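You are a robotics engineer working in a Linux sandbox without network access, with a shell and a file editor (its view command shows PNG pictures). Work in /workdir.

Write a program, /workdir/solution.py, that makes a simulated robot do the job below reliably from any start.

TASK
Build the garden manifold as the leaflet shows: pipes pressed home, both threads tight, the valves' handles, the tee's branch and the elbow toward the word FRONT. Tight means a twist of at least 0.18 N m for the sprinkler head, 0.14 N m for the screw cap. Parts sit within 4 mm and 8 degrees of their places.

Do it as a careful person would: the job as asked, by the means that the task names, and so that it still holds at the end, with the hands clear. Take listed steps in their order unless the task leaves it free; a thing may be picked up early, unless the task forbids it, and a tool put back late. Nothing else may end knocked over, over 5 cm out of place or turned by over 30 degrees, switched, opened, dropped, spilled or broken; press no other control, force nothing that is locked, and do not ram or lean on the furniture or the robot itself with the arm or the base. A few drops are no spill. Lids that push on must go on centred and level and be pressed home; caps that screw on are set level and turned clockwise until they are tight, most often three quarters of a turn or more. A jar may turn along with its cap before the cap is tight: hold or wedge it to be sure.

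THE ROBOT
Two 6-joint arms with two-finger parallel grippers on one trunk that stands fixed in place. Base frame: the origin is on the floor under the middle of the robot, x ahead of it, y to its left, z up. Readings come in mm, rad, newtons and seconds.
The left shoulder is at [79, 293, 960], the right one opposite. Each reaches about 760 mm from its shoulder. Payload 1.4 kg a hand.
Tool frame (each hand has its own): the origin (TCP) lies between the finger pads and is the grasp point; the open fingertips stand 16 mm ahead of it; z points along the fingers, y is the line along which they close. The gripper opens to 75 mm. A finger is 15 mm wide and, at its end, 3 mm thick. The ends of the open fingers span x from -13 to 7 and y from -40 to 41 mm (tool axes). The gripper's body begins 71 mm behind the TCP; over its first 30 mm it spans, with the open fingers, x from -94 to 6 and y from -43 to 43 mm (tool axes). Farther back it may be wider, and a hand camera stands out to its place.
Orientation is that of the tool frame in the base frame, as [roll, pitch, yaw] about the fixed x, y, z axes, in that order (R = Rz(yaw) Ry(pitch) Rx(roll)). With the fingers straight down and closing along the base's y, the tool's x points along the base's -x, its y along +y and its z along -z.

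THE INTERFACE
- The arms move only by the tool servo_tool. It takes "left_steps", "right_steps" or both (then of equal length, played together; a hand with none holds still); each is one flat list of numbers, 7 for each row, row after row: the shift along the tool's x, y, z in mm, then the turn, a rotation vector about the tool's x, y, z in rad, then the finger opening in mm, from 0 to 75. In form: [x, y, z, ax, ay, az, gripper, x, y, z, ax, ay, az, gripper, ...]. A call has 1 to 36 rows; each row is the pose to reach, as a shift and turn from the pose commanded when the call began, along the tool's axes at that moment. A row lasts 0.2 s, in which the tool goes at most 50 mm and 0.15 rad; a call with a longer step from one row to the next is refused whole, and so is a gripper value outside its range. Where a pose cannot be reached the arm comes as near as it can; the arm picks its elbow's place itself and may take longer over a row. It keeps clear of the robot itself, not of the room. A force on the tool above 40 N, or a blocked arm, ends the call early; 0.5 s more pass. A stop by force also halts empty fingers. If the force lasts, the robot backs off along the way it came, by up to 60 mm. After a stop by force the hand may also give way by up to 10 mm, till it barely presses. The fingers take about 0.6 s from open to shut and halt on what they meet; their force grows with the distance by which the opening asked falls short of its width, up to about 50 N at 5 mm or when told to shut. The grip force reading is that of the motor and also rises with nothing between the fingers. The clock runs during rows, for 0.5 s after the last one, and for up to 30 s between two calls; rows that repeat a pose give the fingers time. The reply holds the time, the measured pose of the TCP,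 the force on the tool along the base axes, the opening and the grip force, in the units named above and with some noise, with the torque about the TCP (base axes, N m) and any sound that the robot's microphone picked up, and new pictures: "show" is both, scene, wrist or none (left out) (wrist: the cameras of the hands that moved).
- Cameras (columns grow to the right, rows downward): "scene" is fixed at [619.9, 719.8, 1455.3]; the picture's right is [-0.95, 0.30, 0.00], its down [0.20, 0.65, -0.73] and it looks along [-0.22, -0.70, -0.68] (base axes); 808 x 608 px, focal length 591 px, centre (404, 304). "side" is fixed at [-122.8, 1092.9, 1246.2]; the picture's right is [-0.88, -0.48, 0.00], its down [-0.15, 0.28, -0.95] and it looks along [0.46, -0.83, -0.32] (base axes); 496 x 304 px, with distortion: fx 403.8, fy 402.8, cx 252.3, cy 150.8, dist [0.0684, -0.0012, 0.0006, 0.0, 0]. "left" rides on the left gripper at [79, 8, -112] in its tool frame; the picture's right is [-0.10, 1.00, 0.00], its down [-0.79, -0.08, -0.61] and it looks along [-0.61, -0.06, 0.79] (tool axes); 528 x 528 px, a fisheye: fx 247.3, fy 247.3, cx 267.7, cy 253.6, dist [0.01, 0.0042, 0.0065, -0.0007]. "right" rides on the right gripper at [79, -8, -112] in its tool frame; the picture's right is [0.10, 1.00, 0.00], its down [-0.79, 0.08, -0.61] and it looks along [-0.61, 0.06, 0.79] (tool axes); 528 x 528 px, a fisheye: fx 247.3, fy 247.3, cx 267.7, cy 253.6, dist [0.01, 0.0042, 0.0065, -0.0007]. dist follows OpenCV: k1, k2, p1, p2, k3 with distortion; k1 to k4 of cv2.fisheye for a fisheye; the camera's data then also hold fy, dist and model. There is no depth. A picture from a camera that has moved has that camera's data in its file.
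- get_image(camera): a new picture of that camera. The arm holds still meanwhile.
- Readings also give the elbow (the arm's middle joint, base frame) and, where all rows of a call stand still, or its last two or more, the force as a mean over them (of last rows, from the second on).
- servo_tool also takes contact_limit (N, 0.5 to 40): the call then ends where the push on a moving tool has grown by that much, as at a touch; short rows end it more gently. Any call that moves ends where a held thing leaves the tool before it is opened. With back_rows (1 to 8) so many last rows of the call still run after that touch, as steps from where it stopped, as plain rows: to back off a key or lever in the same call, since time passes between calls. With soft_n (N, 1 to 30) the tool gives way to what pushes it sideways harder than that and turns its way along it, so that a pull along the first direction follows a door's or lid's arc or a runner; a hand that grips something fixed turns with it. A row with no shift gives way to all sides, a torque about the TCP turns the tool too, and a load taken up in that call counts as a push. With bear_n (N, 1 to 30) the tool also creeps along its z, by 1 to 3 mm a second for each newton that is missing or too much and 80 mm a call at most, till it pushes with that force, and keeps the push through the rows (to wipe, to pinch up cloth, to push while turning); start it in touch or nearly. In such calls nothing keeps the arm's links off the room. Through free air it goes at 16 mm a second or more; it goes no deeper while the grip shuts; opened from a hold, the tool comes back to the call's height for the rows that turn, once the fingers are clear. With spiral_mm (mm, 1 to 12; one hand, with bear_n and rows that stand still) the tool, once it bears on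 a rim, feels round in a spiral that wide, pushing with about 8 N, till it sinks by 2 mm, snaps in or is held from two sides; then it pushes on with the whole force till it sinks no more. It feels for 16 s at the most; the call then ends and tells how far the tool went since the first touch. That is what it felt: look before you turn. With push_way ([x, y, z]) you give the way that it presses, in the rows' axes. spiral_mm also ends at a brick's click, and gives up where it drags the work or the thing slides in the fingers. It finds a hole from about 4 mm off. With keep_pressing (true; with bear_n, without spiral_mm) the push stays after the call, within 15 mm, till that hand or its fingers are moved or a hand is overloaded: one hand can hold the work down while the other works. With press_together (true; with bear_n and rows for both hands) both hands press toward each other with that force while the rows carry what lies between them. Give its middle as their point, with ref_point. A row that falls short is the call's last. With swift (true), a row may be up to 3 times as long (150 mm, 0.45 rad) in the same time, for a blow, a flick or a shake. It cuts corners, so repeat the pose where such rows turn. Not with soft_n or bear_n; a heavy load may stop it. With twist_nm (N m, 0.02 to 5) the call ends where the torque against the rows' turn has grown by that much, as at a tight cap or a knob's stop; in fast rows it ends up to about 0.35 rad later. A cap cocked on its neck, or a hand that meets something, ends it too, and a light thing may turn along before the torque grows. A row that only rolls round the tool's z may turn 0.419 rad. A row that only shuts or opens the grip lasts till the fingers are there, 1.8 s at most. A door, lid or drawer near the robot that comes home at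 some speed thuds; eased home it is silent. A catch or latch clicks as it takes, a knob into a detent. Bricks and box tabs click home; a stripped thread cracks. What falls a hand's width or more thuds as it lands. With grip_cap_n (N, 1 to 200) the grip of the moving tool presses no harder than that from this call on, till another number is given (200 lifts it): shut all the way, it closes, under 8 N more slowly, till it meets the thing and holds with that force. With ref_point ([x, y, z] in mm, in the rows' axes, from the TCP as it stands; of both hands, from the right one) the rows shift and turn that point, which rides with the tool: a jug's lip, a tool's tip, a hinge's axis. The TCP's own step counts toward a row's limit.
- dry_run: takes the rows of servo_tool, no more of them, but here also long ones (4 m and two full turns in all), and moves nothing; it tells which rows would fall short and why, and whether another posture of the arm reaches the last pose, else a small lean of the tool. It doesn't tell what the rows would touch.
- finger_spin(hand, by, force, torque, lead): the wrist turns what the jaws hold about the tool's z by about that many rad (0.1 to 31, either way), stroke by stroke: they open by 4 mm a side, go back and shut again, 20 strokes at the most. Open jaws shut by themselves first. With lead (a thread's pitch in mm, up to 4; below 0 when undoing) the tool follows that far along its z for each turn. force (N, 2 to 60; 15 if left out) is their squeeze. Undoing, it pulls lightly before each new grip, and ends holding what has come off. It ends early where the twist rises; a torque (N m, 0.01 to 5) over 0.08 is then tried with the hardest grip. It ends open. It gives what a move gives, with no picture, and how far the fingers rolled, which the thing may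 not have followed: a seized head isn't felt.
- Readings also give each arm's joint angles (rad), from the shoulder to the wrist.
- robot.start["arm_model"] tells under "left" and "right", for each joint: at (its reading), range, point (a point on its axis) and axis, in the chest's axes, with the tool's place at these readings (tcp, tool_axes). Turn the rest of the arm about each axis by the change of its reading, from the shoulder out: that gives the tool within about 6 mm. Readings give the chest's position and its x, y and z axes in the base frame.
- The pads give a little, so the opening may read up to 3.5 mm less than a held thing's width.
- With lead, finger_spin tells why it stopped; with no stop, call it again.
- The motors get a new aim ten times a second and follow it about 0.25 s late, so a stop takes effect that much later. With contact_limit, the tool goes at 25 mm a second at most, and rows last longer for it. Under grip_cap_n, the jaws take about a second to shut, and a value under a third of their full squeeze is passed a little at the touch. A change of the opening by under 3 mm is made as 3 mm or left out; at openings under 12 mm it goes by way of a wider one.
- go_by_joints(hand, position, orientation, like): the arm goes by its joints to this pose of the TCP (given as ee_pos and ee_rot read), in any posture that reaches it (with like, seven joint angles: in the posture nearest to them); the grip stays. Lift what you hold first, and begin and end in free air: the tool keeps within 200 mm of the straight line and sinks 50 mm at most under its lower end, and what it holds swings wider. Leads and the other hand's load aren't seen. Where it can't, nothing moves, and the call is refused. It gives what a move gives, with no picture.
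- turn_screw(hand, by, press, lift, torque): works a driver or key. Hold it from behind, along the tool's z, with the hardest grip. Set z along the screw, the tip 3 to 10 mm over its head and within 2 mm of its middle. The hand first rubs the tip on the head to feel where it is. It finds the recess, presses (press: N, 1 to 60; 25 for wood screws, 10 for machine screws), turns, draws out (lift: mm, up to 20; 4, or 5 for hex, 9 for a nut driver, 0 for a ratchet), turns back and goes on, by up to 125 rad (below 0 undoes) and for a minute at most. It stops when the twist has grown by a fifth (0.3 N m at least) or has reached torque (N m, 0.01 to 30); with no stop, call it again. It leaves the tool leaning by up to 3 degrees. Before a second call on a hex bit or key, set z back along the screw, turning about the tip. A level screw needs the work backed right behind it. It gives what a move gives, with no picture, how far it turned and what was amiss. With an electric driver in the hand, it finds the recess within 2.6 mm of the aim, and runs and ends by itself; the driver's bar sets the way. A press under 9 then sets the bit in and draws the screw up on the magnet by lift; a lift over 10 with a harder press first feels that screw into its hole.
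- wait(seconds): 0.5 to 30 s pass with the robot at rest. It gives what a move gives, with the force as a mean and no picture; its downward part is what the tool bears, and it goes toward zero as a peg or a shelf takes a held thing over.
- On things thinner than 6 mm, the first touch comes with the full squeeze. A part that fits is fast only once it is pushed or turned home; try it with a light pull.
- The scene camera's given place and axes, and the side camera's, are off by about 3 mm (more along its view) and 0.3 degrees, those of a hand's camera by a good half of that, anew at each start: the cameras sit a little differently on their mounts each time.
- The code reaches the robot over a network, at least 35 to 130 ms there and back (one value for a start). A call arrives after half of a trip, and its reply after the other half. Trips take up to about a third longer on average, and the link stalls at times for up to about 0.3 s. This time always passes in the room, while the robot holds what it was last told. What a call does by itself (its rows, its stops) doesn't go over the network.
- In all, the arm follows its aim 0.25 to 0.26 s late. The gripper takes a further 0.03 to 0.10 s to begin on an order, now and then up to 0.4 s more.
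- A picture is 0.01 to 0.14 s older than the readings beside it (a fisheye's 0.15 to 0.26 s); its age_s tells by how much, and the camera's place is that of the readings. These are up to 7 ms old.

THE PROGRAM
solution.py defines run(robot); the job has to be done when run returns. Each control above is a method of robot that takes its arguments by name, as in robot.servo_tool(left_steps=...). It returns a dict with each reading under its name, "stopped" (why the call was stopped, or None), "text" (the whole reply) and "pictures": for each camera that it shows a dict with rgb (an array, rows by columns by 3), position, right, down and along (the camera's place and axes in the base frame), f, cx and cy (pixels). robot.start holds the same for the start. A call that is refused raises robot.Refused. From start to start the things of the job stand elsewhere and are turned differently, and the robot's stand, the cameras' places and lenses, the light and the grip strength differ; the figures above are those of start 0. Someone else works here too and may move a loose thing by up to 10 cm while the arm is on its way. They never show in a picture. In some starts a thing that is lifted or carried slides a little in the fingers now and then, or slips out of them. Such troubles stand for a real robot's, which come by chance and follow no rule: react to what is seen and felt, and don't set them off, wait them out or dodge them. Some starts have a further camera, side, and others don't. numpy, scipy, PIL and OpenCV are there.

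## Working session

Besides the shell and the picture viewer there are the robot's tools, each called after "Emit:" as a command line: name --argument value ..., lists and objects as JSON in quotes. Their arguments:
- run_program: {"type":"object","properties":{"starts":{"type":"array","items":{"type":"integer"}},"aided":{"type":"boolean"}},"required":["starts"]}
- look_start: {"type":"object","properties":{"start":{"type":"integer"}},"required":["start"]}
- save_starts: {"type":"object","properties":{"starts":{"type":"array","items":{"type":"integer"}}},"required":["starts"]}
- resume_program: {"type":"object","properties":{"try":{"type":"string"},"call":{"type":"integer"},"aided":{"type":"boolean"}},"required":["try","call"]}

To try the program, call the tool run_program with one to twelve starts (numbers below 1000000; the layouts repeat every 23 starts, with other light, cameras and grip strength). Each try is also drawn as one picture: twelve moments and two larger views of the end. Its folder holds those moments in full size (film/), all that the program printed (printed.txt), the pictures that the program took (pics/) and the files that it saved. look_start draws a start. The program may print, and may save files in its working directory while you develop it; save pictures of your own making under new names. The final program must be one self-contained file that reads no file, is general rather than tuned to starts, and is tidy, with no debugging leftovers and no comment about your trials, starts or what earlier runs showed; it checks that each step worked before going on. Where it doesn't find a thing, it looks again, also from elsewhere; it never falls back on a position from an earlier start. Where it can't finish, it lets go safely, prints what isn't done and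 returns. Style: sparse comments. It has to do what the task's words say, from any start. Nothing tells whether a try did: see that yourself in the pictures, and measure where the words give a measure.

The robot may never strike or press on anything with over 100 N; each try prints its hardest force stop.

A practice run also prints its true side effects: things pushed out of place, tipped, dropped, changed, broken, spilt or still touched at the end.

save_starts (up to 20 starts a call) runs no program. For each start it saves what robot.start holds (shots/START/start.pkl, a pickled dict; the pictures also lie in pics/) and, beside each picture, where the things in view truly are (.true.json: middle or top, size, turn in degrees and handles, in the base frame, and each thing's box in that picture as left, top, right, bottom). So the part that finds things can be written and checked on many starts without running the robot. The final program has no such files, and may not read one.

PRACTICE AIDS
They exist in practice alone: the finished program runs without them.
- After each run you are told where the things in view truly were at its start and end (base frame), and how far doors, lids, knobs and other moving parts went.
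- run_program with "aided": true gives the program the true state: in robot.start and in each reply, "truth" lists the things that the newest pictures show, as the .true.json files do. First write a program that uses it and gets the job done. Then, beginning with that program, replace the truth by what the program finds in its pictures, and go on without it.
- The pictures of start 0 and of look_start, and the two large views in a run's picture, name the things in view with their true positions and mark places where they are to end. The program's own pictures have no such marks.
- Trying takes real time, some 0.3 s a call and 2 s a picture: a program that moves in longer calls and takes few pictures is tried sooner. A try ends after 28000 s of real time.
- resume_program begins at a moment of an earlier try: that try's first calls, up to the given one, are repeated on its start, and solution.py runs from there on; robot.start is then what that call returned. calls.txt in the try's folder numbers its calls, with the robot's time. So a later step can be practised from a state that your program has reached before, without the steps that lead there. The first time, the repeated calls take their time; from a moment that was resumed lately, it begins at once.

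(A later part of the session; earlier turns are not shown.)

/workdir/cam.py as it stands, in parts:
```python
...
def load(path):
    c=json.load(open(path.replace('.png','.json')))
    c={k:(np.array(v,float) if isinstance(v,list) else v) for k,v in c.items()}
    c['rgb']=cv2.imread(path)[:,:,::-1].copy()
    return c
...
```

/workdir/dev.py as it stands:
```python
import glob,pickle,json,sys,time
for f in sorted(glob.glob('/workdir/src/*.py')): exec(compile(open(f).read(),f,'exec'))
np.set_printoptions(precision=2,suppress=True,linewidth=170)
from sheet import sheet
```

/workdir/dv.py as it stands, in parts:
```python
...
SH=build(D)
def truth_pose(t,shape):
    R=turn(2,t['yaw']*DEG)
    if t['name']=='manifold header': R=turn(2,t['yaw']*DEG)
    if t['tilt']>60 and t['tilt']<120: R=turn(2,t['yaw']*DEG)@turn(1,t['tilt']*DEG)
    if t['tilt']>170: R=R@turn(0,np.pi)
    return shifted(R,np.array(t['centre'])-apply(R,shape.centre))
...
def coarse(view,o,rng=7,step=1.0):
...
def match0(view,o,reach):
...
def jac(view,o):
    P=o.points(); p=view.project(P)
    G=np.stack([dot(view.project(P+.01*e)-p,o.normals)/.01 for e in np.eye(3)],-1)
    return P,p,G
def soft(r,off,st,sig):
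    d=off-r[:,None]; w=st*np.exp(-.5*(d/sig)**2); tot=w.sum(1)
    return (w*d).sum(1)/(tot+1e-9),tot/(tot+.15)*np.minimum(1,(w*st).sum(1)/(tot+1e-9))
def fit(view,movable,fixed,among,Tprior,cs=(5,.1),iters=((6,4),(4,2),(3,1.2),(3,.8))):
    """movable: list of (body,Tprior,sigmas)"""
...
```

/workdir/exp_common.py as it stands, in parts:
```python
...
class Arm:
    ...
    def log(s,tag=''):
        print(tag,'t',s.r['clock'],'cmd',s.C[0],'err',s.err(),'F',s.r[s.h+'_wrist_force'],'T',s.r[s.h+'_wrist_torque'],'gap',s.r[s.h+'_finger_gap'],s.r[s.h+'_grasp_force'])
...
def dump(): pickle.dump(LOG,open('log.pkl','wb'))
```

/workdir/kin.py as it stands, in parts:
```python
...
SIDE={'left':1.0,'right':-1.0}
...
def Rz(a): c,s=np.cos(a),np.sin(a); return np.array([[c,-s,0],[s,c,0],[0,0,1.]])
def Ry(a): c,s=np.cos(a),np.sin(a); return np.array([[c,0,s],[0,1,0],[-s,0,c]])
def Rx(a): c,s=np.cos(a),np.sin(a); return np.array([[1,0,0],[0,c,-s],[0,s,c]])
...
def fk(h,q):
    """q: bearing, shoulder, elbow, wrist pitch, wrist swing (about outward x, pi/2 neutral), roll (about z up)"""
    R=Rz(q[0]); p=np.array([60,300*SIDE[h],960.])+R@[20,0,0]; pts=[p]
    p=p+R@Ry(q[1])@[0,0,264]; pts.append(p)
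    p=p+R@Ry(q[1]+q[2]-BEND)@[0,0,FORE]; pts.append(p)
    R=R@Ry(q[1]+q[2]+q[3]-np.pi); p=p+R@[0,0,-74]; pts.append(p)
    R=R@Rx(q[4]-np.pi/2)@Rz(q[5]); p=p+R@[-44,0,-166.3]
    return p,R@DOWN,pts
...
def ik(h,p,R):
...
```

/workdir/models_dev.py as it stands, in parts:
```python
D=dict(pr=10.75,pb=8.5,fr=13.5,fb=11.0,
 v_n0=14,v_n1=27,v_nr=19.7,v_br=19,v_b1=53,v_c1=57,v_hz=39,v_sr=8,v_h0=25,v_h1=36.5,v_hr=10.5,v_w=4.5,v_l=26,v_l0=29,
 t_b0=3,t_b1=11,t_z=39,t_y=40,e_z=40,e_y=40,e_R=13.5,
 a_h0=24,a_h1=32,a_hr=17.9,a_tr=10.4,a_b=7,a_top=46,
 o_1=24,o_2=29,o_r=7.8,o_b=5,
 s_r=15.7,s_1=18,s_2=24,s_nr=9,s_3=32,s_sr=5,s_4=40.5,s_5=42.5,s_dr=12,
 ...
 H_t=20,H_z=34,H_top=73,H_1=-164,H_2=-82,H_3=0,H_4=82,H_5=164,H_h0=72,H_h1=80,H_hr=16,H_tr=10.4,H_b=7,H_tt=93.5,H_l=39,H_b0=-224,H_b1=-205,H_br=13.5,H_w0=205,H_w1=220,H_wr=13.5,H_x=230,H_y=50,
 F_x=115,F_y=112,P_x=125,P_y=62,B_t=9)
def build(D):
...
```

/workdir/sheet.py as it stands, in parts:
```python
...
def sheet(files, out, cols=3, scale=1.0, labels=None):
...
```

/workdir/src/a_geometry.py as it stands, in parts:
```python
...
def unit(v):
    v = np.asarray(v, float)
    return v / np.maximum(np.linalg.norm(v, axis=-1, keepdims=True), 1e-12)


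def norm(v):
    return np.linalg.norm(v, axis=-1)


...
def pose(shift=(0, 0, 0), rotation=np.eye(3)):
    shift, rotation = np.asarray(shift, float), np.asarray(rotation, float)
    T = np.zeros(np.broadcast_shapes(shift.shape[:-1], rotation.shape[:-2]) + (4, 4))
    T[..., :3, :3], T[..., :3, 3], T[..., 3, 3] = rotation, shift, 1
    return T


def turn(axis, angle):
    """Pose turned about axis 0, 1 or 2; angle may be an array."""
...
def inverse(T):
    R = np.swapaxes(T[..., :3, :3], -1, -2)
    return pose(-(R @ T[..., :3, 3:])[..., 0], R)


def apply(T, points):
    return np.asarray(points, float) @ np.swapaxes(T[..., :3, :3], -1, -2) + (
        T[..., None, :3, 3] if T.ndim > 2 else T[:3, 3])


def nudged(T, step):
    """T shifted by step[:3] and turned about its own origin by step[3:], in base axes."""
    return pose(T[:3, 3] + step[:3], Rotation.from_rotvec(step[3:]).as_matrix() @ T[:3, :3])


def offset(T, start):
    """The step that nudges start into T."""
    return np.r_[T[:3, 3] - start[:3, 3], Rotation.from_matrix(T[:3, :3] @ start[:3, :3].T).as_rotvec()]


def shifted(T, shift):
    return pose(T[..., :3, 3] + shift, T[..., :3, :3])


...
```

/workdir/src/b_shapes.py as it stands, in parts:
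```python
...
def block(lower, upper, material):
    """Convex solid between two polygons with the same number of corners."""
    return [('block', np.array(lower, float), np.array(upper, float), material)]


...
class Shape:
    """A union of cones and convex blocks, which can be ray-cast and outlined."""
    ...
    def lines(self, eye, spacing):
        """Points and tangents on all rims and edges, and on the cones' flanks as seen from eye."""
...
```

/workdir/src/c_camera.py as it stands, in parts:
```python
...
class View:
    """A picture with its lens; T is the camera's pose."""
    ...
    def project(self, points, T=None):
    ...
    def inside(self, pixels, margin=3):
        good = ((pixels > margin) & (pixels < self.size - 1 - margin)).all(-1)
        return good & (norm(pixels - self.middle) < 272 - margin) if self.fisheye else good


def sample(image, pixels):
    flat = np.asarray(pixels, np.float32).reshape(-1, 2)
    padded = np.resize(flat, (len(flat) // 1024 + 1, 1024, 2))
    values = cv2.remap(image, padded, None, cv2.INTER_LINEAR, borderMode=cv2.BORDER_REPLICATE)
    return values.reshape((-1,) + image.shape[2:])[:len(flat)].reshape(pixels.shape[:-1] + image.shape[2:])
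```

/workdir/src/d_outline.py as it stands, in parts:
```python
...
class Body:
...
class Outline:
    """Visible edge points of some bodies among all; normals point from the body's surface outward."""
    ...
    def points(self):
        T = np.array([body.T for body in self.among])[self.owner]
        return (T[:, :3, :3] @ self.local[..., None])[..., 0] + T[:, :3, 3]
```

View /workdir/v/a.png

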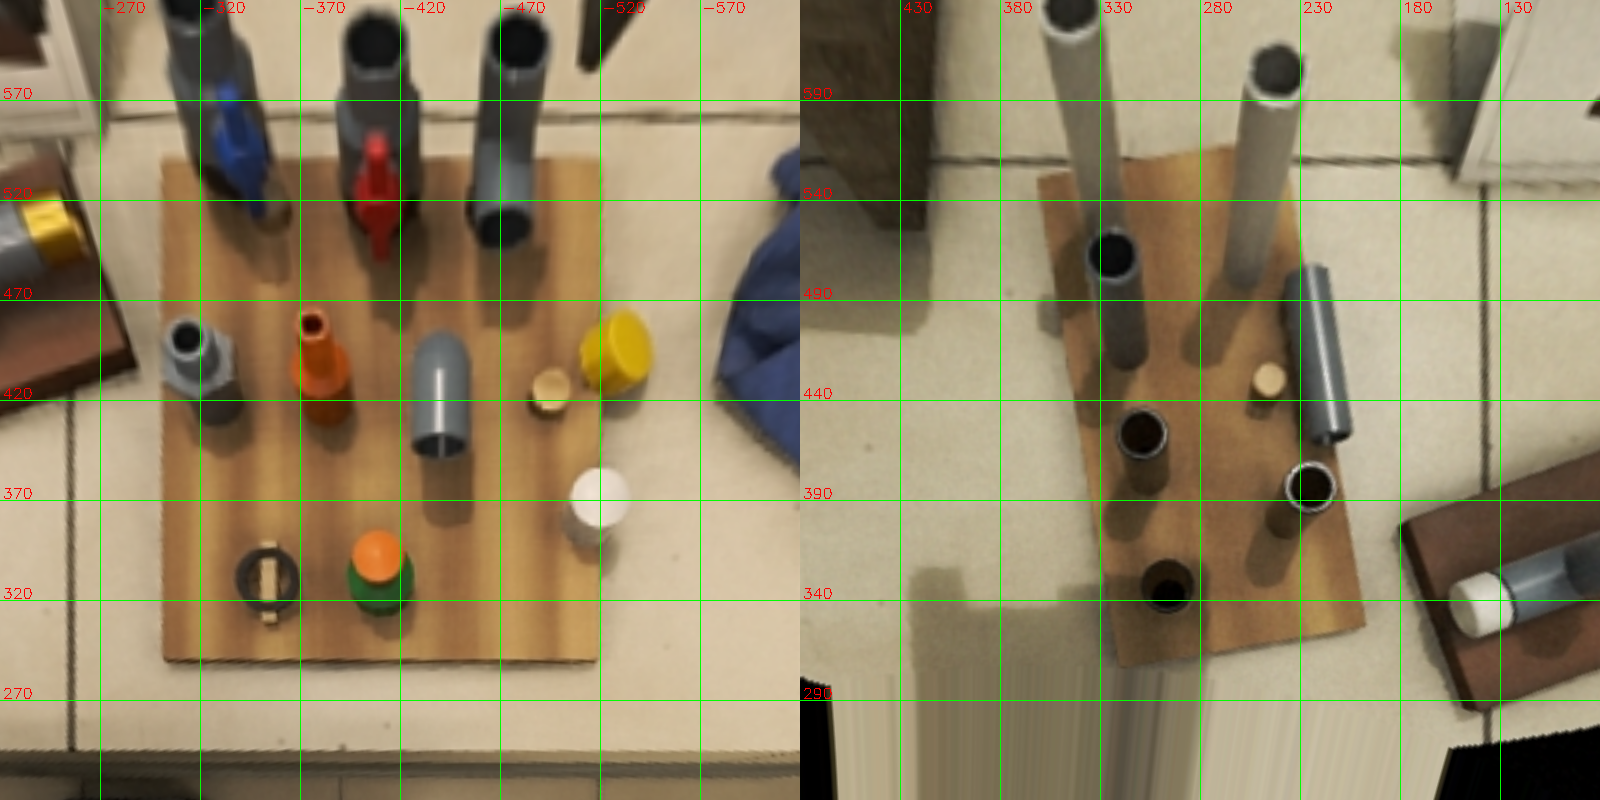

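```bash
cd /workdir; sed -i 's/F_x=115,F_y=112,P_x=125,P_y=62/F_x=109.5,F_y=125.5,P_x=63,P_y=125/' models_dev.py
cat >> dv.py <<'E'
def gripper_shape(gap):
    s=[]
    for k in (-1,1):
        y=k*gap/2
        s+=block([(5,y-k*1.5,18),(-7,y-k*1.5,14),(-7,y+5*k,14),(5,y+5*k,18)],[(17,y-k*1.5,-68),(-50,y-k*1.5,-42),(-4,y+32*k,-40),(17,y+24*k,-68)],ROBOT)
    s+=box((-100,-6),(-52,52),(-200,-66),ROBOT)
    return Shape(s)
def truth_bodies(truths):
    seen={}
    for tr in truths:
        for t in tr: seen.setdefault((t['name'],tuple(np.round(np.array(t['centre'])/1))),t)
    T=[]
    for t in seen.values():
        if not any(u['name']==t['name'] and norm(np.array(u['centre'])-t['centre'])<10 for u in T): T.append(t)
    B=[]
    for t in T:
        if t['name'] not in SH: continue
        b=Body(t['name'],SH[t['name']],truth_pose(t,SH[t['name']])); b.t=t
        b.sig=np.array([.3,.3,.1,.002,.002,.005]); b.ok=True
        if t['tilt']>0: b.sig=np.array([.5,.5,.5,.1,.1,.1]); b.ok=t['tilt']<6 or (t['tilt']==90 and 'pipe' in t['name'])
        if 90>t['tilt']>0: b.T=shifted(b.T,0)
        B.append(b)
    w=[b for b in B if b.name=='rubber washer']; lp=[b for b in B if b.name=='long pipe']
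    def add(n,T,s): b=Body(n,SH[n],T); b.sig=np.array(s); b.ok=True; B.append(b)
    if w: add('fboard',pose([w[0].T[0,3]+89.5,w[0].T[1,3]-55,720])@turn(2,-np.pi/2),[3,3,.05,.001,.001,.005])
    if len(lp)==2:
        P=pose([*(lp[0].T[:2,3]+lp[1].T[:2,3])/2,720])@turn(2,lp[0].t['yaw']*DEG)
        add('pboard',P@pose([0,-80,0]),[3,3,.05,.001,.001,.01])
        for xy in ((-32,-109.5),(32,-142.5)): add('stub pipe',P@pose([*xy,9]),[1.5,1.5,.1,.002,.002,.005])
    return B
E
cat > calib.py <<'E'
from dv import *
import scipy.sparse as sp
S=[28,30,39,1,21,12]
if os.path.exists('calib.pkl'): V,BT=pickle.load(open('calib.pkl','rb'))
else: V=None
LOGS={s:pickle.load(open(f'runs/006_start{s}/log.pkl','rb')) for s in S}
BS={s:truth_bodies([l['truth'] for l in LOGS[s]]) for s in S}
for s in S:
    for k,b in enumerate(BS[s]):
        b.T0=b.T.copy()
        if V: b.T=BT[s][k]
views=[]
for s in S:
    for i,l in enumerate(LOGS[s]):
        v=View(l['pic']); v.T0=v.T; v.s,v.i,v.h=s,i,l['hand']; v.tool=inverse(v.T)@pose(*l['pose']); v.read=pose(*l['pose'])
        v.G=Body('g',gripper_shape(l['gap']),v.read); B=BS[s]; Bok=[b for b in B if b.ok]
        if V:
            if (s,i) not in V: continue
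            v.T=V[s,i][0]
        else:
            o=Outline(v,Bok,B+[v.G])
            if len(o.owner)<150: continue
            c=coarse(v,o); v.G.T=v.T@v.tool; o,C=fit(v,[],Bok,B+[v.G],v.T0)
            q=o.w.sum()/o.length.sum()*3
            if q<.45: print('skip',s,i,q); continue
        views.append(v)
keys=list(D); D0=dict(D)
def sig_(sh): return np.r_[sh.a.ravel(),sh.ra,sh.rb,sh.length,sh.edges.ravel()]
cams=[(s,h) for s in S for h in ('left','right')]; beta=np.zeros(len(cams))
for it in range(int(sys.argv[1])):
    SH.update(build(D)); dS={}
    for k in keys:
        s2=build({**D,k:D[k]+1e-4})
        for n in SH:
            if not np.array_equal(sig_(s2[n]),sig_(SH[n])): dS.setdefault(n,[]).append((keys.index(k),s2[n]))
    nb=0
    for s in S:
        for b in BS[s]: b.shape=SH[b.name]; b.col=len(keys)+len(cams)+6*nb; nb+=1
    c0=len(keys)+len(cams)+6*nb; N=c0+6*len(views); H=np.zeros((N,N)); g=np.zeros(N); rr=[]
    sig=float(sys.argv[2])
    for k,v in enumerate(views):
        B=BS[v.s]; v.G.T=v.T@v.tool; Bok=[b for b in B if b.ok and norm(b.centre-v.eye)-b.shape.radius<330]
        o=Outline(v,Bok,B+[v.G]); p0,off,st=match0(v,o,4); P,p,G=jac(v,o)
        con=np.tanh(np.log((sample(v.rgb,p+2.5*o.normals).mean(1)+10)/(sample(v.rgb,p-2.5*o.normals).mean(1)+10)))
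        ci=cams.index((v.s,v.h))
        r,w=soft(beta[ci]*con,off,st,sig); w=w*o.length/3*(norm(P-v.eye)<400); rr.append(np.sqrt((w*r*r).sum()/(w.sum()+1e-9))); v.q=w.sum()/(o.length/3*(norm(P-v.eye)<400)+1e-9).sum()
        J=np.zeros((len(r),N)); J[:,c0+6*k:c0+6*k+6]=-np.c_[G,np.cross(P-v.eye,G)]; J[:,len(keys)+ci]=con
        for b in Bok:
            m=o.owner==B.index(b)
            if not m.any(): continue
            J[m,b.col:b.col+6]=np.c_[G,np.cross(P-b.T[:3,3],G)][m]
            e=apply(inverse(b.T),v.eye); spc=o.spacing[m][0]; base=b.shape.lines(e,spc)[0]
            for j,s2 in dS.get(b.name,[]):
                q=s2.lines(e,spc)[0]
                if q.shape==base.shape: J[m,j]=dot(np.clip((q-base)[o.index[m]]/1e-4,-3,3)@b.T[:3,:3].T,G[m])
        u=np.flatnonzero(np.abs(J).sum(0)); J=J[:,u]
        H[np.ix_(u,u)]+=J.T@(J*w[:,None]); g[u]+=J.T@(w*r)
        sl=slice(c0+6*k,c0+6*k+6); I=1/np.repeat([15,.1],3)**2; H[sl,sl]+=np.diag(I); g[sl]-=I*offset(v.T,v.T0)
    for s in S:
        for b in BS[s]: sl=slice(b.col,b.col+6); I=4/b.sig**2; H[sl,sl]+=np.diag(I); g[sl]-=I*offset(b.T,b.T0)
    for j in range(len(keys)+len(cams)): H[j,j]+=1
    x=np.linalg.solve(H,g)*float(sys.argv[3])
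    for j,k in enumerate(keys): D[k]+=x[j]
    beta+=x[len(keys):len(keys)+len(cams)]
    for s in S:
        for b in BS[s]: b.T=nudged(b.T,x[b.col:b.col+6])
    for k,v in enumerate(views): v.T=nudged(v.T,x[c0+6*k:c0+6*k+6])
    print(it,np.mean(rr),np.abs(x[:len(keys)]).max(),keys[np.abs(x[:len(keys)]).argmax()])
print(len(views),'beta',beta); print({k:round(float(v),2) for k,v in D.items()})
print('low',[(v.s,v.i,round(v.q,2)) for v in views if v.q<.5])
json.dump(D,open('D.json','w'))
pickle.dump(({(v.s,v.i):(v.T,v.T@v.tool,v.read,v.h,v.q) for v in views},{s:[b.T for b in BS[s]] for s in S}),open('calib.pkl','wb'))
E
rm -f calib.pkl D.json; time python calib.py 5 1.8 1.3; time python calib.py 6 1.0 1.3
```

```text
0 0.890735662148328 3.5720471952353146 H_1
1 0.5870248160779943 2.125272501903932 H_5
2 0.48415286950061387 1.6752416255027884 H_w1
3 0.4510784764083187 1.0287230742385112 H_w1
4 0.4358724521987866 0.2640871810843036 v_l
243 beta [-0.26 -0.1  -0.35 -0.15 -0.28 -0.16 -0.26 -0.14 -0.42 -0.1  -0.22 -0.25]
{'pr': 10.76, 'pb': 9.37, 'fr': 13.3, 'fb': 11.67, 'v_n0': 11.37, 'v_n1': 25.78, 'v_nr': 19.32, 'v_br': 18.49, 'v_b1': 52.14, 'v_c1': 58.21, 'v_hz': 42.32, 'v_sr': 8.12, 'v_h0': 23.55, 'v_h1': 34.92, 'v_hr': 10.34, 'v_w': 4.07, 'v_l': 26.69, 'v_l0': 27.7, 't_b0': 1.6, 't_b1': 10.33, 't_z': 39.42, 't_y': 39.79, 'e_z': 40.29, 'e_y': 39.65, 'e_R': 13.79, 'a_h0': 23.38, 'a_h1': 32.78, 'a_hr': 17.83, 'a_tr': 9.36, 'a_b': 7.14, 'a_top': 46.15, 'o_1': 27.05, 'o_2': 32.27, 'o_r': 6.97, 'o_b': 5.13, 's_r': 15.8, 's_1': 17.42, 's_2': 22.84, 's_nr': 8.9, 's_3': 30.36, 's_sr': 6.12, 's_4': 41.19, 's_5': 42.1, 's_dr': 11.02, 'c_r': 15.54, 'c_h': 18.36, 'se_h': 25.76, 'w_r': 15.53, 'w_b': 10.21, 'H_t': 17.97, 'H_z': 33.84, 'H_top': 72.89, 'H_1': -169.97, 'H_2': -85.15, 'H_3':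 0.1, 'H_4': 85.29, 'H_5': 170.18, 'H_h0': 73.16, 'H_h1': 81.71, 'H_hr': 16.5, 'H_tr': 9.6, 'H_b': 7.29, 'H_tt': 93.33, 'H_l': 38.93, 'H_b0': -228.8, 'H_b1': -209.93, 'H_br': 12.77, 'H_w0': 210.7, 'H_w1': 226.38, 'H_wr': 13.22, 'H_x': 229.92, 'H_y': 49.47, 'F_x': 109.75, 'F_y': 124.76, 'P_x': 62.4, 'P_y': 125.94, 'B_t': 8.87}
low []
0 0.4003977754017883 0.9712304994590133 v_n0
1 0.3502192820476235 0.3309539872233812 o_2
2 0.3421567364485862 0.23566782571884692 o_2
3 0.3391206400106566 0.20954467809095598 o_2
4 0.3377395386849451 0.2619556466574383 o_2
5 0.3374444692259136 0.22626047099220456 o_2
243 beta [-0.26 -0.16 -0.41 -0.17 -0.3  -0.18 -0.28 -0.15 -0.41 -0.12 -0.32 -0.27]
{'pr': 10.81, 'pb': 9.06, 'fr': 13.34, 'fb': 11.25, 'v_n0': 12.43, 'v_n1': 25.83, 'v_nr': 19.63, 'v_br': 18.46, 'v_b1': 52.13, 'v_c1': 58.04, 'v_hz': 42.3, 'v_sr': 8.83, 'v_h0': 23.65, 'v_h1': 34.81, 'v_hr': 10.33, 'v_w': 4.01, 'v_l': 26.89, 'v_l0': 27.65, 't_b0': 1.38, 't_b1': 10.32, 't_z': 39.43, 't_y': 39.55, 'e_z': 39.98, 'e_y': 39.62, 'e_R': 13.95, 'a_h0': 23.28, 'a_h1': 32.55, 'a_hr': 17.94, 'a_tr': 9.75, 'a_b': 6.95, 'a_top': 46.32, 'o_1': 26.93, 'o_2': 30.84, 'o_r': 7.06, 'o_b': 4.95, 's_r': 15.87, 's_1': 17.22, 's_2': 22.46, 's_nr': 8.98, 's_3': 30.14, 's_sr': 6.03, 's_4': 41.58, 's_5': 41.79, 's_dr': 11.09, 'c_r': 15.63, 'c_h': 17.79, 'se_h': 25.59, 'w_r': 15.58, 'w_b': 10.49, 'H_t': 17.3, 'H_z': 33.29, 'H_top': 72.75, 'H_1': -170.01, 'H_2': -85.15, 'H_3': -0.03, 'H_4': 85.08, 'H_5': 170.03, 'H_h0': 73.03, 'H_h1': 81.27, 'H_hr': 16.53, 'H_tr': 9.86, 'H_b': 6.94, 'H_tt': 93.1, 'H_l': 38.74, 'H_b0': -229.17, 'H_b1': -209.75, 'H_br': 13.01, 'H_w0': 211.03, 'H_w1': 226.1, 'H_wr': 13.28, 'H_x': 230.02, 'H_y': 49.68, 'F_x': 109.93, 'F_y': 124.9, 'P_x': 62.54, 'P_y': 125.65, 'B_t': 8.43}
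low []
real	1m57.447s
user	3m18.039s
sys	0m3.504s

real	1m17.674s
user	2m28.842s
sys	0m0.845s
```

```bash
cd /workdir; cat >> dv.py <<'E'
def load_calib(S=(28,30,39,1,21,12)):
    V,BT=pickle.load(open('/workdir/calib.pkl','rb')); views=[]; BS={}
    for s in S:
        L=pickle.load(open(f'/workdir/runs/006_start{s}/log.pkl','rb')); BS[s]=truth_bodies([l['truth'] for l in L])
        for b,T in zip(BS[s],BT[s]): b.T=T
        for i,l in enumerate(L):
            if (s,i) in V:
                v=View(l['pic']); v.T0=v.T; v.T=V[s,i][0]; v.s,v.i,v.h,v.read,v.true=s,i,l['hand'],V[s,i][2],V[s,i][1]
                v.G=Body('g',gripper_shape(l['gap']),v.true); v.B=BS[s]; v.F=l['F']; views.append(v)
    return views,BS
def zoomv(v,P,half=45,n=300,o=None,gam=.65):
    d=unit(P-v.eye); dist=norm(P-v.eye); r=unit(np.cross(d,UP)); dn=np.cross(d,r); g=np.linspace(-half,half,n)
    Q=P+g[None,:,None]*r+g[:,None,None]*dn; q=v.project(Q).astype(np.float32)
    im=cv2.remap(np.ascontiguousarray(v.rgb[:,:,::-1]),q[...,0],q[...,1],cv2.INTER_CUBIC); im=(255*(im.clip(0,255)/255)**gam).astype(np.uint8)
    if o is not None:
        X=o.points()-v.eye; X=X/(X@d)[:,None]*dist; uv=(np.c_[X@r,X@dn]+half)/(2*half)*(n-1)
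        for p in uv[(np.abs(uv)<2000).all(1)]: cv2.circle(im,tuple((p*16).round().astype(int)),12,(0,255,0),-1,cv2.LINE_AA,4)
    return im
E
cat > t1.py <<'E'
from dv import *
views,BS=load_calib((28,30,39,1))
ims=[]
for name,loc,half in [('red-handled stop valve',None,48),('banded tee',None,48),('spout elbow',None,38),('threaded adaptor',None,32),('hose tail',None,34),('sprinkler head',None,32),('screw cap',None,24),('stop end',None,24),('rubber washer',None,26),('manifold header',(185,0,60),50)]:
    c=[]
    for v in views:
        for b in v.B:
            if b.name==name and b.ok:
                P=b.centre if loc is None else apply(b.T,loc); p=v.project(P)
                if v.inside(p,45) and p[1]<200 : c.append((norm(P-v.eye),np.degrees(np.arcsin(-unit(P-v.eye)[2])),v,b,P))
    for el in (15,55):
        d,e,v,b,P=min(c,key=lambda x:x[0]+2.5*abs(x[1]-el))
        ims.append(zoomv(v,P,half,330,Outline(v,[b],v.B+[v.G],4)))
sheet(ims,'v/a.png',5,1)
E
python t1.py
```

```text
(no output)
```

View /workdir/v/a.png

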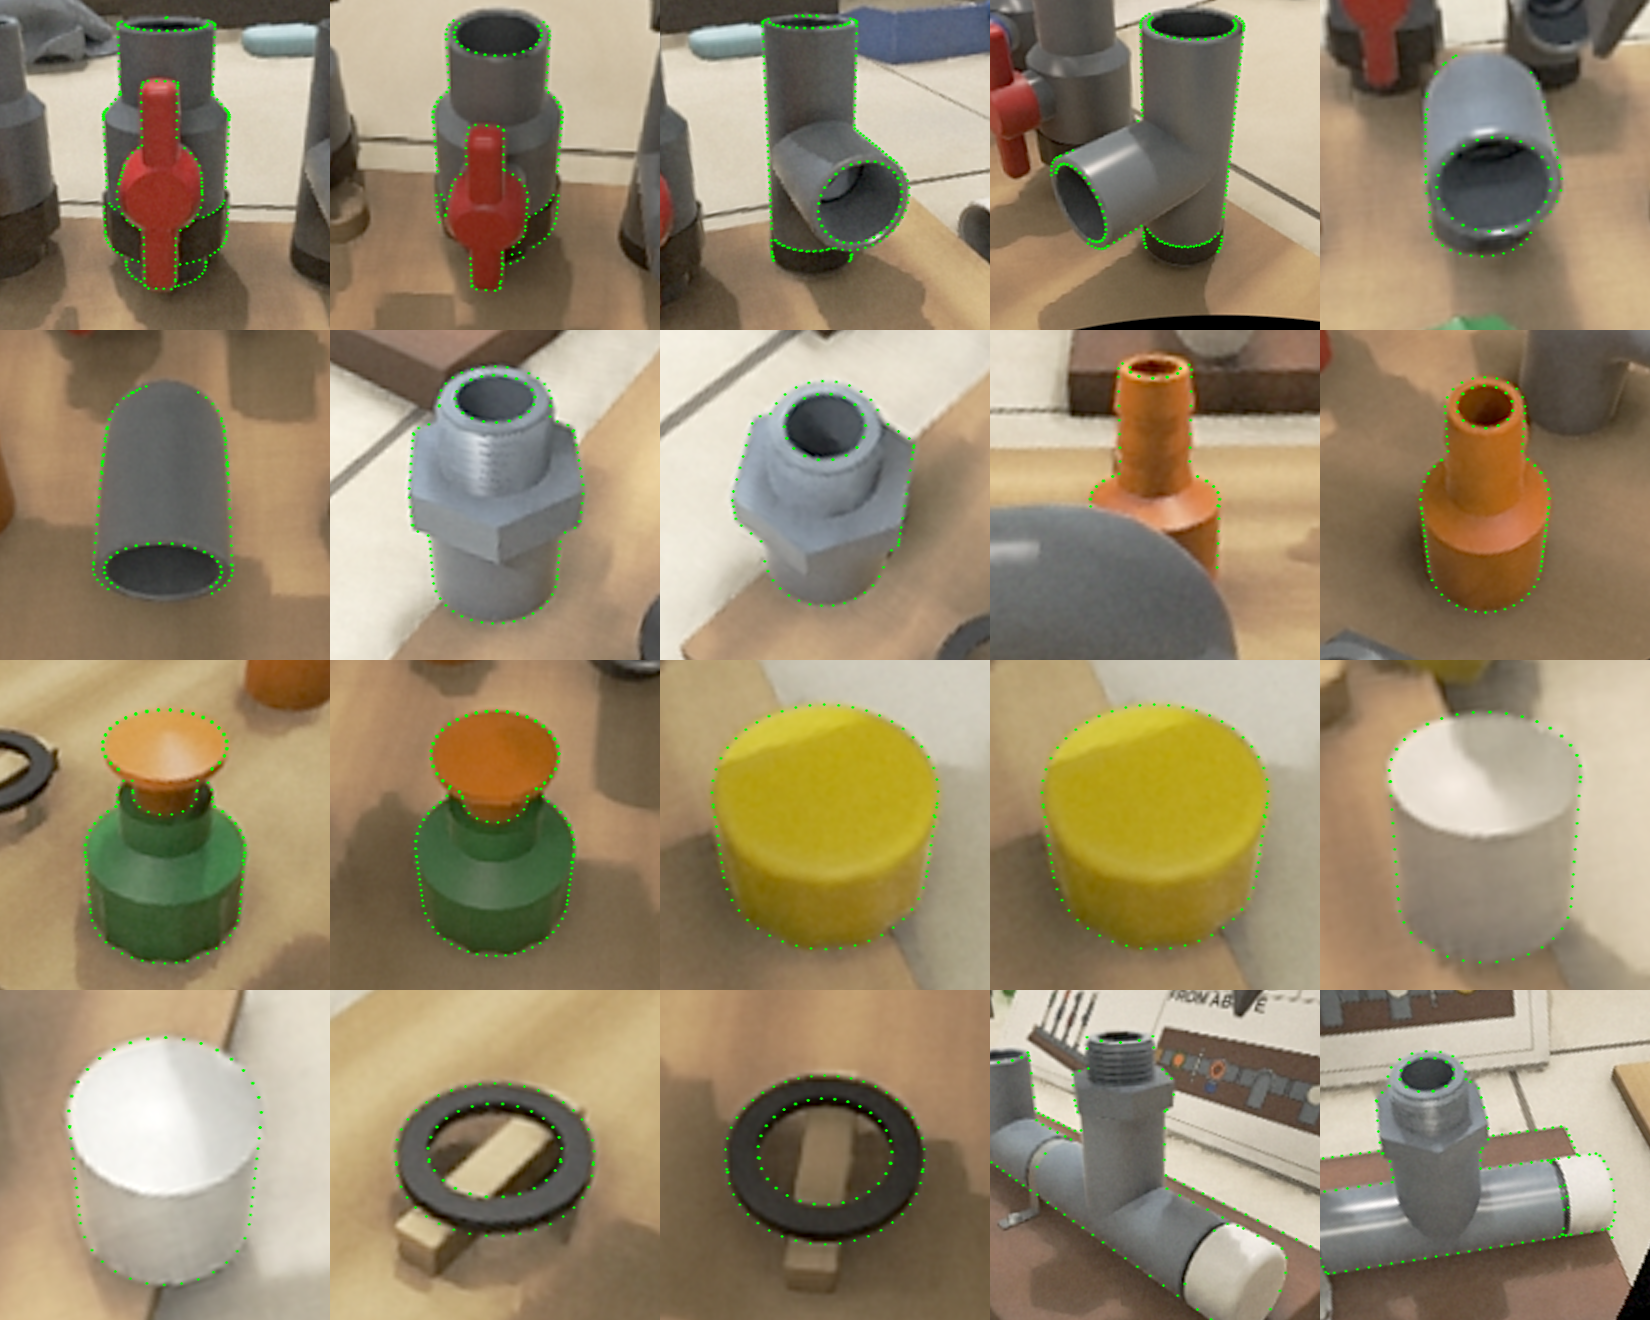

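```bash
cd /workdir; cat > armfit.py <<'E'
from dv import *
import kin
V,BT=pickle.load(open('calib.pkl','rb'))
def joints(h,q):
    R=kin.Rz(q[0]); p0=np.array([60,300*kin.SIDE[h],960.]); p,Rt,pts=kin.fk(h,q)
    R4=R@kin.Ry(q[1]+q[2]+q[3]-np.pi); R5=R4@kin.Rx(q[4]-np.pi/2)
    return np.array([p0,pts[0],pts[1],pts[2],pts[3],pts[3]]),np.array([UP,R[:,1],R[:,1],R[:,1],R4[:,0],R5[:,2]]),p,Rt,pts
groups=sorted({(k[0],v[3]) for k,v in V.items()})
def design(kind):
    rows=[];ys=[];gi=[]
    for (s,i),(Tc,Tt,Tr,h,qq) in V.items():
        q,_=kin.ik(h,Tr[:3,3],Tr[:3,:3]); P,A,p,R,pts=joints(h,q)
        J=np.c_[np.cross(A,p-P),A].T
        cam=p+R@[79,0,-112]
        M=np.zeros((6,6)); M[:3,:3]=R; M[3:,3:]=R; M[:3,3:]=np.cross(R.T,p-cam).T
        Bm=np.eye(6); Bm[:3,3:]=np.cross(np.eye(3),p-P[0]).T
        masses=[(pts[0]+pts[1])/2,(pts[1]+pts[2])/2,pts[3],p+R@[-44,0,-90]]
        tq=np.array([[A[j]@np.cross(m-P[j],-UP)/1000*(j<=(1,2,3,5)[k]) for k,m in enumerate(masses)] for j in range(6)])
        sag=np.stack([J[:,j]*tq[j,k] for j,k in ((1,0),(1,1),(1,2),(2,1),(2,2),(3,3),(4,3),(5,3))],1)
        per=[J,M]+([Bm] if 'b' in kind else [])+([sag] if 'S' in kind else [])
        if 'g' in kind: per.append(J*(q-[0,.8,1.5,.5,1.57,0]))
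        if 'l' in kind: per.append(np.stack([np.r_[unit(pts[k+1]-pts[k]),0,0,0] for k in range(3)],1))
        rows.append((np.hstack(per),sag if 's' in kind else sag[:,:0])); ys.append(offset(Tt,Tr)); gi.append(groups.index((s,h)))
    return rows,np.array(ys),np.array(gi)
W=1/np.array([.7,.7,.7,.003,.003,.003])
for kind in ('','s','sb','sl','sg','S','Sbgl'):
    rows,ys,gi=design(kind); n=rows[0][0].shape[1]; m=rows[0][1].shape[1]; A=np.zeros((len(ys),6,n*len(groups)+m))
    for k,(a,b) in enumerate(rows): A[k,:,gi[k]*n:gi[k]*n+n]=a; A[k,:,A.shape[2]-m:]=b
    pr=[.05]*6+[2]*3+[.004]*3+([3]*3+[.01]*3 if 'b' in kind else [])+([.1]*8 if 'S' in kind else [])+([.02]*6 if 'g' in kind else [])+([2]*3 if 'l' in kind else [])
    pr=np.r_[np.tile(pr,len(groups)),[.3]*m]; w=np.ones(len(ys))
    for it in range(4):
        Aw=(A*W[:,None]*w[:,None,None]).reshape(-1,A.shape[2]); x=np.linalg.solve(Aw.T@Aw+np.diag(1/pr**2),Aw.T@(ys*W*w[:,None]).ravel())
        r=ys-A@x; w=1/np.sqrt(1+(norm(r*W)/4)**2)
    sc=np.r_[1,1,1,[1/DEG]*3]
    print(kind,'med',1.48*np.median(np.abs(r),0)*sc,'rms',np.sqrt((r**2).mean(0))*sc,'shared',x[len(x)-m:]/DEG)
    if kind in sys.argv[1:]:
        for g,gr in enumerate(groups): xx=x[g*n:g*n+n]; print('  ',gr,xx[:6]/DEG,xx[6:9],xx[9:12]/DEG,xx[12:]/(DEG if kind in('sg','S') else 1))
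E
python armfit.py s sg
```

```text
 med [1.47 1.98 1.48 0.28 0.19 0.16] rms [1.66 2.59 1.72 0.31 0.3  0.29] shared []
s med [1.11 2.13 1.54 0.26 0.17 0.17] rms [1.64 2.52 1.71 0.3  0.31 0.28] shared [ 5.18  1.65 -3.4  -6.8   7.34  1.56 -3.64  0.  ]
   (1, 'left') [ 0.71  0.66 -0.88  0.   -1.39 -1.95] [-3.6   0.06  0.85] [-0.04 -0.25  0.01] []
   (1, 'right') [-0.48 -1.22  1.34 -3.21  0.49 -0.65] [ 2.44  0.19 -0.28] [-0.29 -0.12 -0.  ] []
   (12, 'left') [-0.77 -1.49  0.84 -3.33  0.13 -4.92] [ 4.9  -0.88 -2.49] [-0.17 -0.06  0.06] []
   (12, 'right') [-0.39  0.02 -0.06 -1.45  1.02  2.77] [ 3.73  0.25 -0.02] [-0.16 -0.51 -0.02] []
   (21, 'left') [ 0.88  1.18 -1.48  0.69 -1.16  1.26] [ 0.09  0.46 -0.15] [ 0.19 -0.3  -0.02] []
   (21, 'right') [-0.69  0.57 -1.04  0.02  1.87 -0.95] [ 1.32 -2.17  0.62] [-0.25 -0.19  0.07] []
   (28, 'left') [-0.75  0.03 -0.63 -2.23  1.26 -0.45] [ 2.94 -0.85 -1.97] [-0.02 -0.23  0.03] []
   (28, 'right') [-0.59  1.51 -2.27  2.42  2.41 -0.17] [-2.81 -2.01  2.58] [-0.06 -0.    0.06] []
   (30, 'left') [ 1.12  2.23 -2.57  2.21 -2.86  0.12] [-5.97  1.59  4.65] [-0.12  0.02 -0.05] []
   (30, 'right') [-0.44  2.16 -2.85  3.54  0.82 -0.55] [ 0.87 -0.03  0.69] [-0.04 -0.05  0.  ] []
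   (39, 'left') [ 0.6   1.99 -3.11  3.53  1.04  0.95] [-2.94 -3.84  3.4 ] [0.02 0.06 0.1 ] []
   (39, 'right') [-0.04 -0.68  0.83 -2.28 -0.5   1.04] [2.1  0.76 2.06] [-0.25 -0.3  -0.03] []
sb med [0.44 1.08 0.37 0.08 0.1  0.16] rms [1.11 1.   0.76 0.13 0.31 0.28] shared [10.51 -3.15 -0.89 -5.75  6.32  0.73 -0.77  0.  ]
sl med [0.78 1.92 0.86 0.25 0.17 0.17] rms [1.33 2.55 1.48 0.3  0.31 0.29] shared [ 4.34  0.66 -2.16 -3.05  4.33  2.36 -3.29  0.  ]
sg med [0.88 1.38 0.83 0.26 0.19 0.25] rms [1.38 1.31 1.25 0.29 0.36 0.33] shared [ 3.99  1.   -3.16 -8.92  6.82  2.3  -3.43  0.  ]
   (1, 'left') [ 0.68  0.78 -0.61 -0.25 -1.33 -1.98] [-2.59 -0.11 -0.52] [-0.02 -0.08  0.02] [-0.37 -0.66 -0.49 -0.24  0.57 -0.5 ]
   (1, 'right') [-0.55 -1.36  2.3  -3.11  0.55 -0.65] [ 1.15 -0.02  1.95] [-0.23 -0.22  0.  ] [ 0.72  0.8  -0.33  0.09 -0.11  0.42]
   (12, 'left') [-0.43 -0.97  1.94 -3.71  0.22 -5.04] [ 1.79 -1.78 -1.71] [-0.11  0.01  0.08] [ 0.74  2.26  0.63  0.84 -0.07  0.53]
   (12, 'right') [-0.36  0.29  0.43 -1.56  1.06  2.71] [ 3.48 -0.03 -0.22] [-0.11 -0.47 -0.02] [-0.03  0.46 -0.08  0.22  0.02  0.1 ]
   (21, 'left') [ 0.97  1.12 -1.04  0.62 -1.23  1.25] [1.03 0.04 0.18] [ 0.17 -0.16 -0.01] [ 0.03 -0.1  -0.38 -0.37  0.23 -0.48]
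   (21, 'right') [-0.68  0.78 -0.66 -0.08  1.88 -0.98] [ 1.37 -2.2  -0.07] [-0.23 -0.21  0.07] [-0.12 -0.11 -0.16  0.13 -0.02  0.  ]
   (28, 'left') [-0.24  0.09  0.52 -2.55  1.03 -0.65] [ 0.52 -2.24 -0.93] [-0.04 -0.15  0.07] [0.82 0.96 0.04 0.37 1.09 0.36]
   (28, 'right') [-0.97  1.96 -2.52  2.18  2.49  0.06] [-1.28 -0.68 -0.13] [-0.05  0.07  0.02] [-1.33 -0.78  0.14  0.27 -0.2  -0.64]
   (30, 'left') [ 1.31  1.76 -2.34  1.84 -3.1  -0.08] [-4.04  0.8   3.7 ] [-0.21  0.43 -0.02] [-1.24 -1.11 -0.24 -0.28  0.15 -0.95]
   (30, 'right') [-0.27  2.3  -2.72  3.42  0.94 -0.51] [ 2.34  0.08 -1.25] [ 0.06 -0.17  0.  ] [-1.17 -1.1  -0.44 -0.25 -0.43 -0.41]
   (39, 'left') [-0.03  2.65 -3.23  3.36  1.18  1.2 ] [-2.26 -1.58  0.66] [-0.07  0.11  0.04] [-1.35 -0.48  0.21  0.24  0.01 -0.26]
   (39, 'right') [-0.08 -0.73  1.54 -2.26 -0.37  1.02] [1.37 0.69 3.36] [-0.16 -0.36 -0.03] [ 0.22  0.61 -0.23  0.03 -0.17  0.37]
S med [0.96 2.01 0.82 0.27 0.21 0.16] rms [1.54 2.53 1.15 0.3  0.36 0.29] shared []
Sbgl med [0.41 1.09 0.34 0.08 0.11 0.14] rms [0.95 0.98 0.64 0.13 0.26 0.27] shared []
```

```bash
cd /workdir; sed -i "s/for kind in ('','s','sb','sl','sg','S','Sbgl'):/for kind in ('b','sb','Sb','sbg'):/; s/\[3\]\*3+\[.01\]\*3 if/[6]*3+[.03]*3 if/; s/xx\[12:\]\/(DEG if kind in('sg','S') else 1)/xx[12:15],xx[15:18]\/DEG/" armfit.py
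cat >> armfit.py <<'E'
    if kind=='sb':
        for (key,rr,gg) in zip(V,r,gi):
            if key[0]==30: print(key,groups[gg][1][0],rr*sc)
E
python armfit.py sb
```

```text
b med [0.62 1.26 0.43 0.09 0.14 0.16] rms [1.1  1.05 0.83 0.14 0.29 0.28] shared []
sb med [0.45 1.05 0.35 0.07 0.1  0.16] rms [1.12 0.99 0.76 0.13 0.31 0.28] shared [10.53 -3.3  -0.74 -5.77  6.2   0.68 -0.64  0.  ]
   (1, 'left') [ 0.27  1.7   0.06 -0.53 -1.26 -1.61] [-2.11  0.97  2.45] [-0.02 -0.08 -0.02] [1.87 1.39 2.81] [ 0.04 -1.61  0.1 ]
   (1, 'right') [-0.3   0.64 -0.28 -2.96  0.53 -0.66] [ 0.18 -0.59  1.71] [-0.15  0.09  0.02] [-10.37  -0.83   1.98] [ 0.16 -0.65 -0.11]
   (12, 'left') [ 0.45  0.11 -0.1  -4.03 -0.81 -5.99] [-0.01 -0.38 -0.84] [-0.2   0.02  0.05] [-15.16  -5.63   3.98] [ 0.19 -0.17  0.16]
   (12, 'right') [-0.15  1.83 -0.12 -1.97  0.7   2.69] [ 3.54 -0.7   0.79] [-0.22 -0.04  0.  ] [-3.56  0.41  1.59] [ 0.01 -1.72 -0.06]
   (21, 'left') [ 0.34  0.91 -0.74  0.69 -1.21  1.78] [-0.36  0.59  0.63] [ 0.18 -0.04 -0.03] [ 2.31  2.19 -1.03] [ 0.14 -0.74  0.12]
   (21, 'right') [-0.34  0.84 -0.77 -0.02  1.78 -1.17] [ 1.2  -1.29  1.05] [-0.21  0.02  0.04] [-0.37 -2.58 -0.66] [-0.   -0.71 -0.12]
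   (28, 'left') [-0.15  1.14 -0.63 -2.72  0.79 -0.81] [-2.7  -0.28  1.75] [ 0.02 -0.06  0.01] [-10.55  -1.09   2.  ] [-0.02 -0.85 -0.05]
   (28, 'right') [-0.5   0.77 -0.24  2.1   2.11 -0.05] [-0.2  -0.02  0.29] [-0.19  0.14  0.  ] [10.77 -2.42 -2.52] [ 0.02 -1.1  -0.18]
   (30, 'left') [ 0.52  0.35 -0.35  2.2  -2.88  0.55] [-4.19 -0.16  4.38] [-0.25  0.13  0.  ] [11.3   4.92 -1.3 ] [ 0.13 -0.35  0.19]
   (30, 'right') [-0.16  0.53 -0.18  3.08  0.79 -0.85] [ 3.5   1.54 -2.09] [-0.02  0.04 -0.04] [13.6  -0.94 -2.9 ] [-0.01 -0.65 -0.06]
   (39, 'left') [-0.08  1.27 -0.47  3.17  1.49  1.42] [ 0.61 -0.76  1.05] [-0.04 -0.09  0.01] [12.66 -0.42 -2.66] [-0.31 -1.36 -0.03]
   (39, 'right') [ 0.09  1.15 -0.13 -2.19 -0.75  1.08] [ 0.35 -0.35  2.13] [-0.16  0.05  0.  ] [-6.45 -0.36 -0.19] [ 0.36 -1.29  0.03]
(30, 0) l [ 0.61 -1.   -0.66  0.08 -0.01  0.02]
(30, 1) r [-1.43 -2.68  0.04  0.63  0.04  0.3 ]
(30, 2) r [-0.37 -0.56  0.79  0.02 -0.31 -0.05]
(30, 3) r [ 0.03 -0.63  0.67 -0.01 -0.1  -0.08]
(30, 4) r [ 0.2  -0.21 -0.06  0.03  0.15  0.07]
(30, 5) r [-0.18  0.45 -0.47 -0.19  0.12  0.12]
(30, 6) r [ 0.    0.72 -0.01 -0.16  0.11  0.16]
(30, 7) r [ 0.17  0.63 -0.75 -0.1  -0.12  0.08]
(30, 8) r [ 0.17 -0.46 -0.13  0.05 -0.01 -0.05]
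(30, 9) r [ 0.12 -0.28 -0.16  0.09 -0.05  0.01]
(30, 10) r [-0.28  1.38  0.29 -0.04 -0.06  0.16]
(30, 11) r [ 0.16  0.66  0.12 -0.04 -0.13  0.1 ]
(30, 12) r [ 0.58  0.86  0.31 -0.05 -0.1   0.07]
(30, 13) r [ 0.49 -1.44  0.79 -0.1  -0.12 -0.19]
(30, 14) r [-0.16 -1.04 -0.2   0.03  0.   -0.01]
(30, 15) r [-0.38 -0.63  0.12  0.03 -0.09  0.09]
(30, 16) r [-0.38  1.44  0.35 -0.16  0.04  0.11]
(30, 17) r [-0.29  1.17 -0.38 -0.01 -0.06  0.18]
(30, 18) r [ 0.27  0.75  0.35 -0.05  0.05 -0.01]
(30, 19) r [-0.13 -1.48 -0.05  0.06 -0.07 -0.1 ]
(30, 20) r [-0.47  0.57 -0.95  0.02  0.06  0.14]
(30, 21) r [ 0.04 -0.66  0.26  0.05 -0.01 -0.1 ]
(30, 22) r [ 0.04  0.2   0.46 -0.08  0.15 -0.19]
(30, 23) r [-0.92  0.47 -0.03  0.1   0.07 -0.06]
(30, 24) r [ 0.54 -0.36 -0.04  0.05  0.05 -0.08]
(30, 25) r [ 0.53 -0.85 -0.37 -0.05  0.11 -0.23]
(30, 26) r [-1.17  2.   -0.47 -0.08  0.12  0.14]
(30, 27) r [ 1.15 -1.42 -0.47  0.24  0.13 -0.18]
(30, 28) r [ 4.65  0.43 -0.71  0.01  1.16 -0.12]
(30, 29) l [-2.2   0.69 -0.38 -0.13 -0.65  0.1 ]
(30, 30) l [ 0.16  0.5   0.03 -0.18  0.07  0.02]
(30, 31) l [ 0.96  0.07  0.53  0.02  0.15 -0.09]
(30, 32) l [0.22 0.99 0.88 0.01 0.18 0.13]
(30, 33) l [ 0.73 -1.15  0.01  0.17  0.41  0.03]
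(30, 34) l [-0.24 -0.04 -0.77 -0.08  0.21 -0.08]
(30, 35) l [-0.54  1.58  0.08 -0.13 -0.25  0.38]
(30, 36) l [0.21 0.37 0.12 0.02 0.03 0.05]
(30, 37) l [-0.1  -0.52  0.37  0.02 -0.18 -0.1 ]
(30, 38) l [-0.34 -0.03 -0.01 -0.06 -0.13 -0.04]
(30, 39) l [-0.14  0.38 -0.17  0.09 -0.15  0.14]
(30, 40) l [-0.28 -1.06 -0.45  0.01  0.03 -0.12]
(30, 41) l [ 0.03 -0.11  0.22  0.01  0.01  0.02]
Sb med [0.46 1.1  0.39 0.07 0.11 0.16] rms [1.12 0.99 0.77 0.14 0.3  0.28] shared []
sbg med [0.4  1.09 0.37 0.07 0.11 0.13] rms [1.   0.99 0.66 0.13 0.27 0.27] shared [  8.36  -2.57  -1.81 -11.43   7.18   1.82   9.29   0.  ]
```

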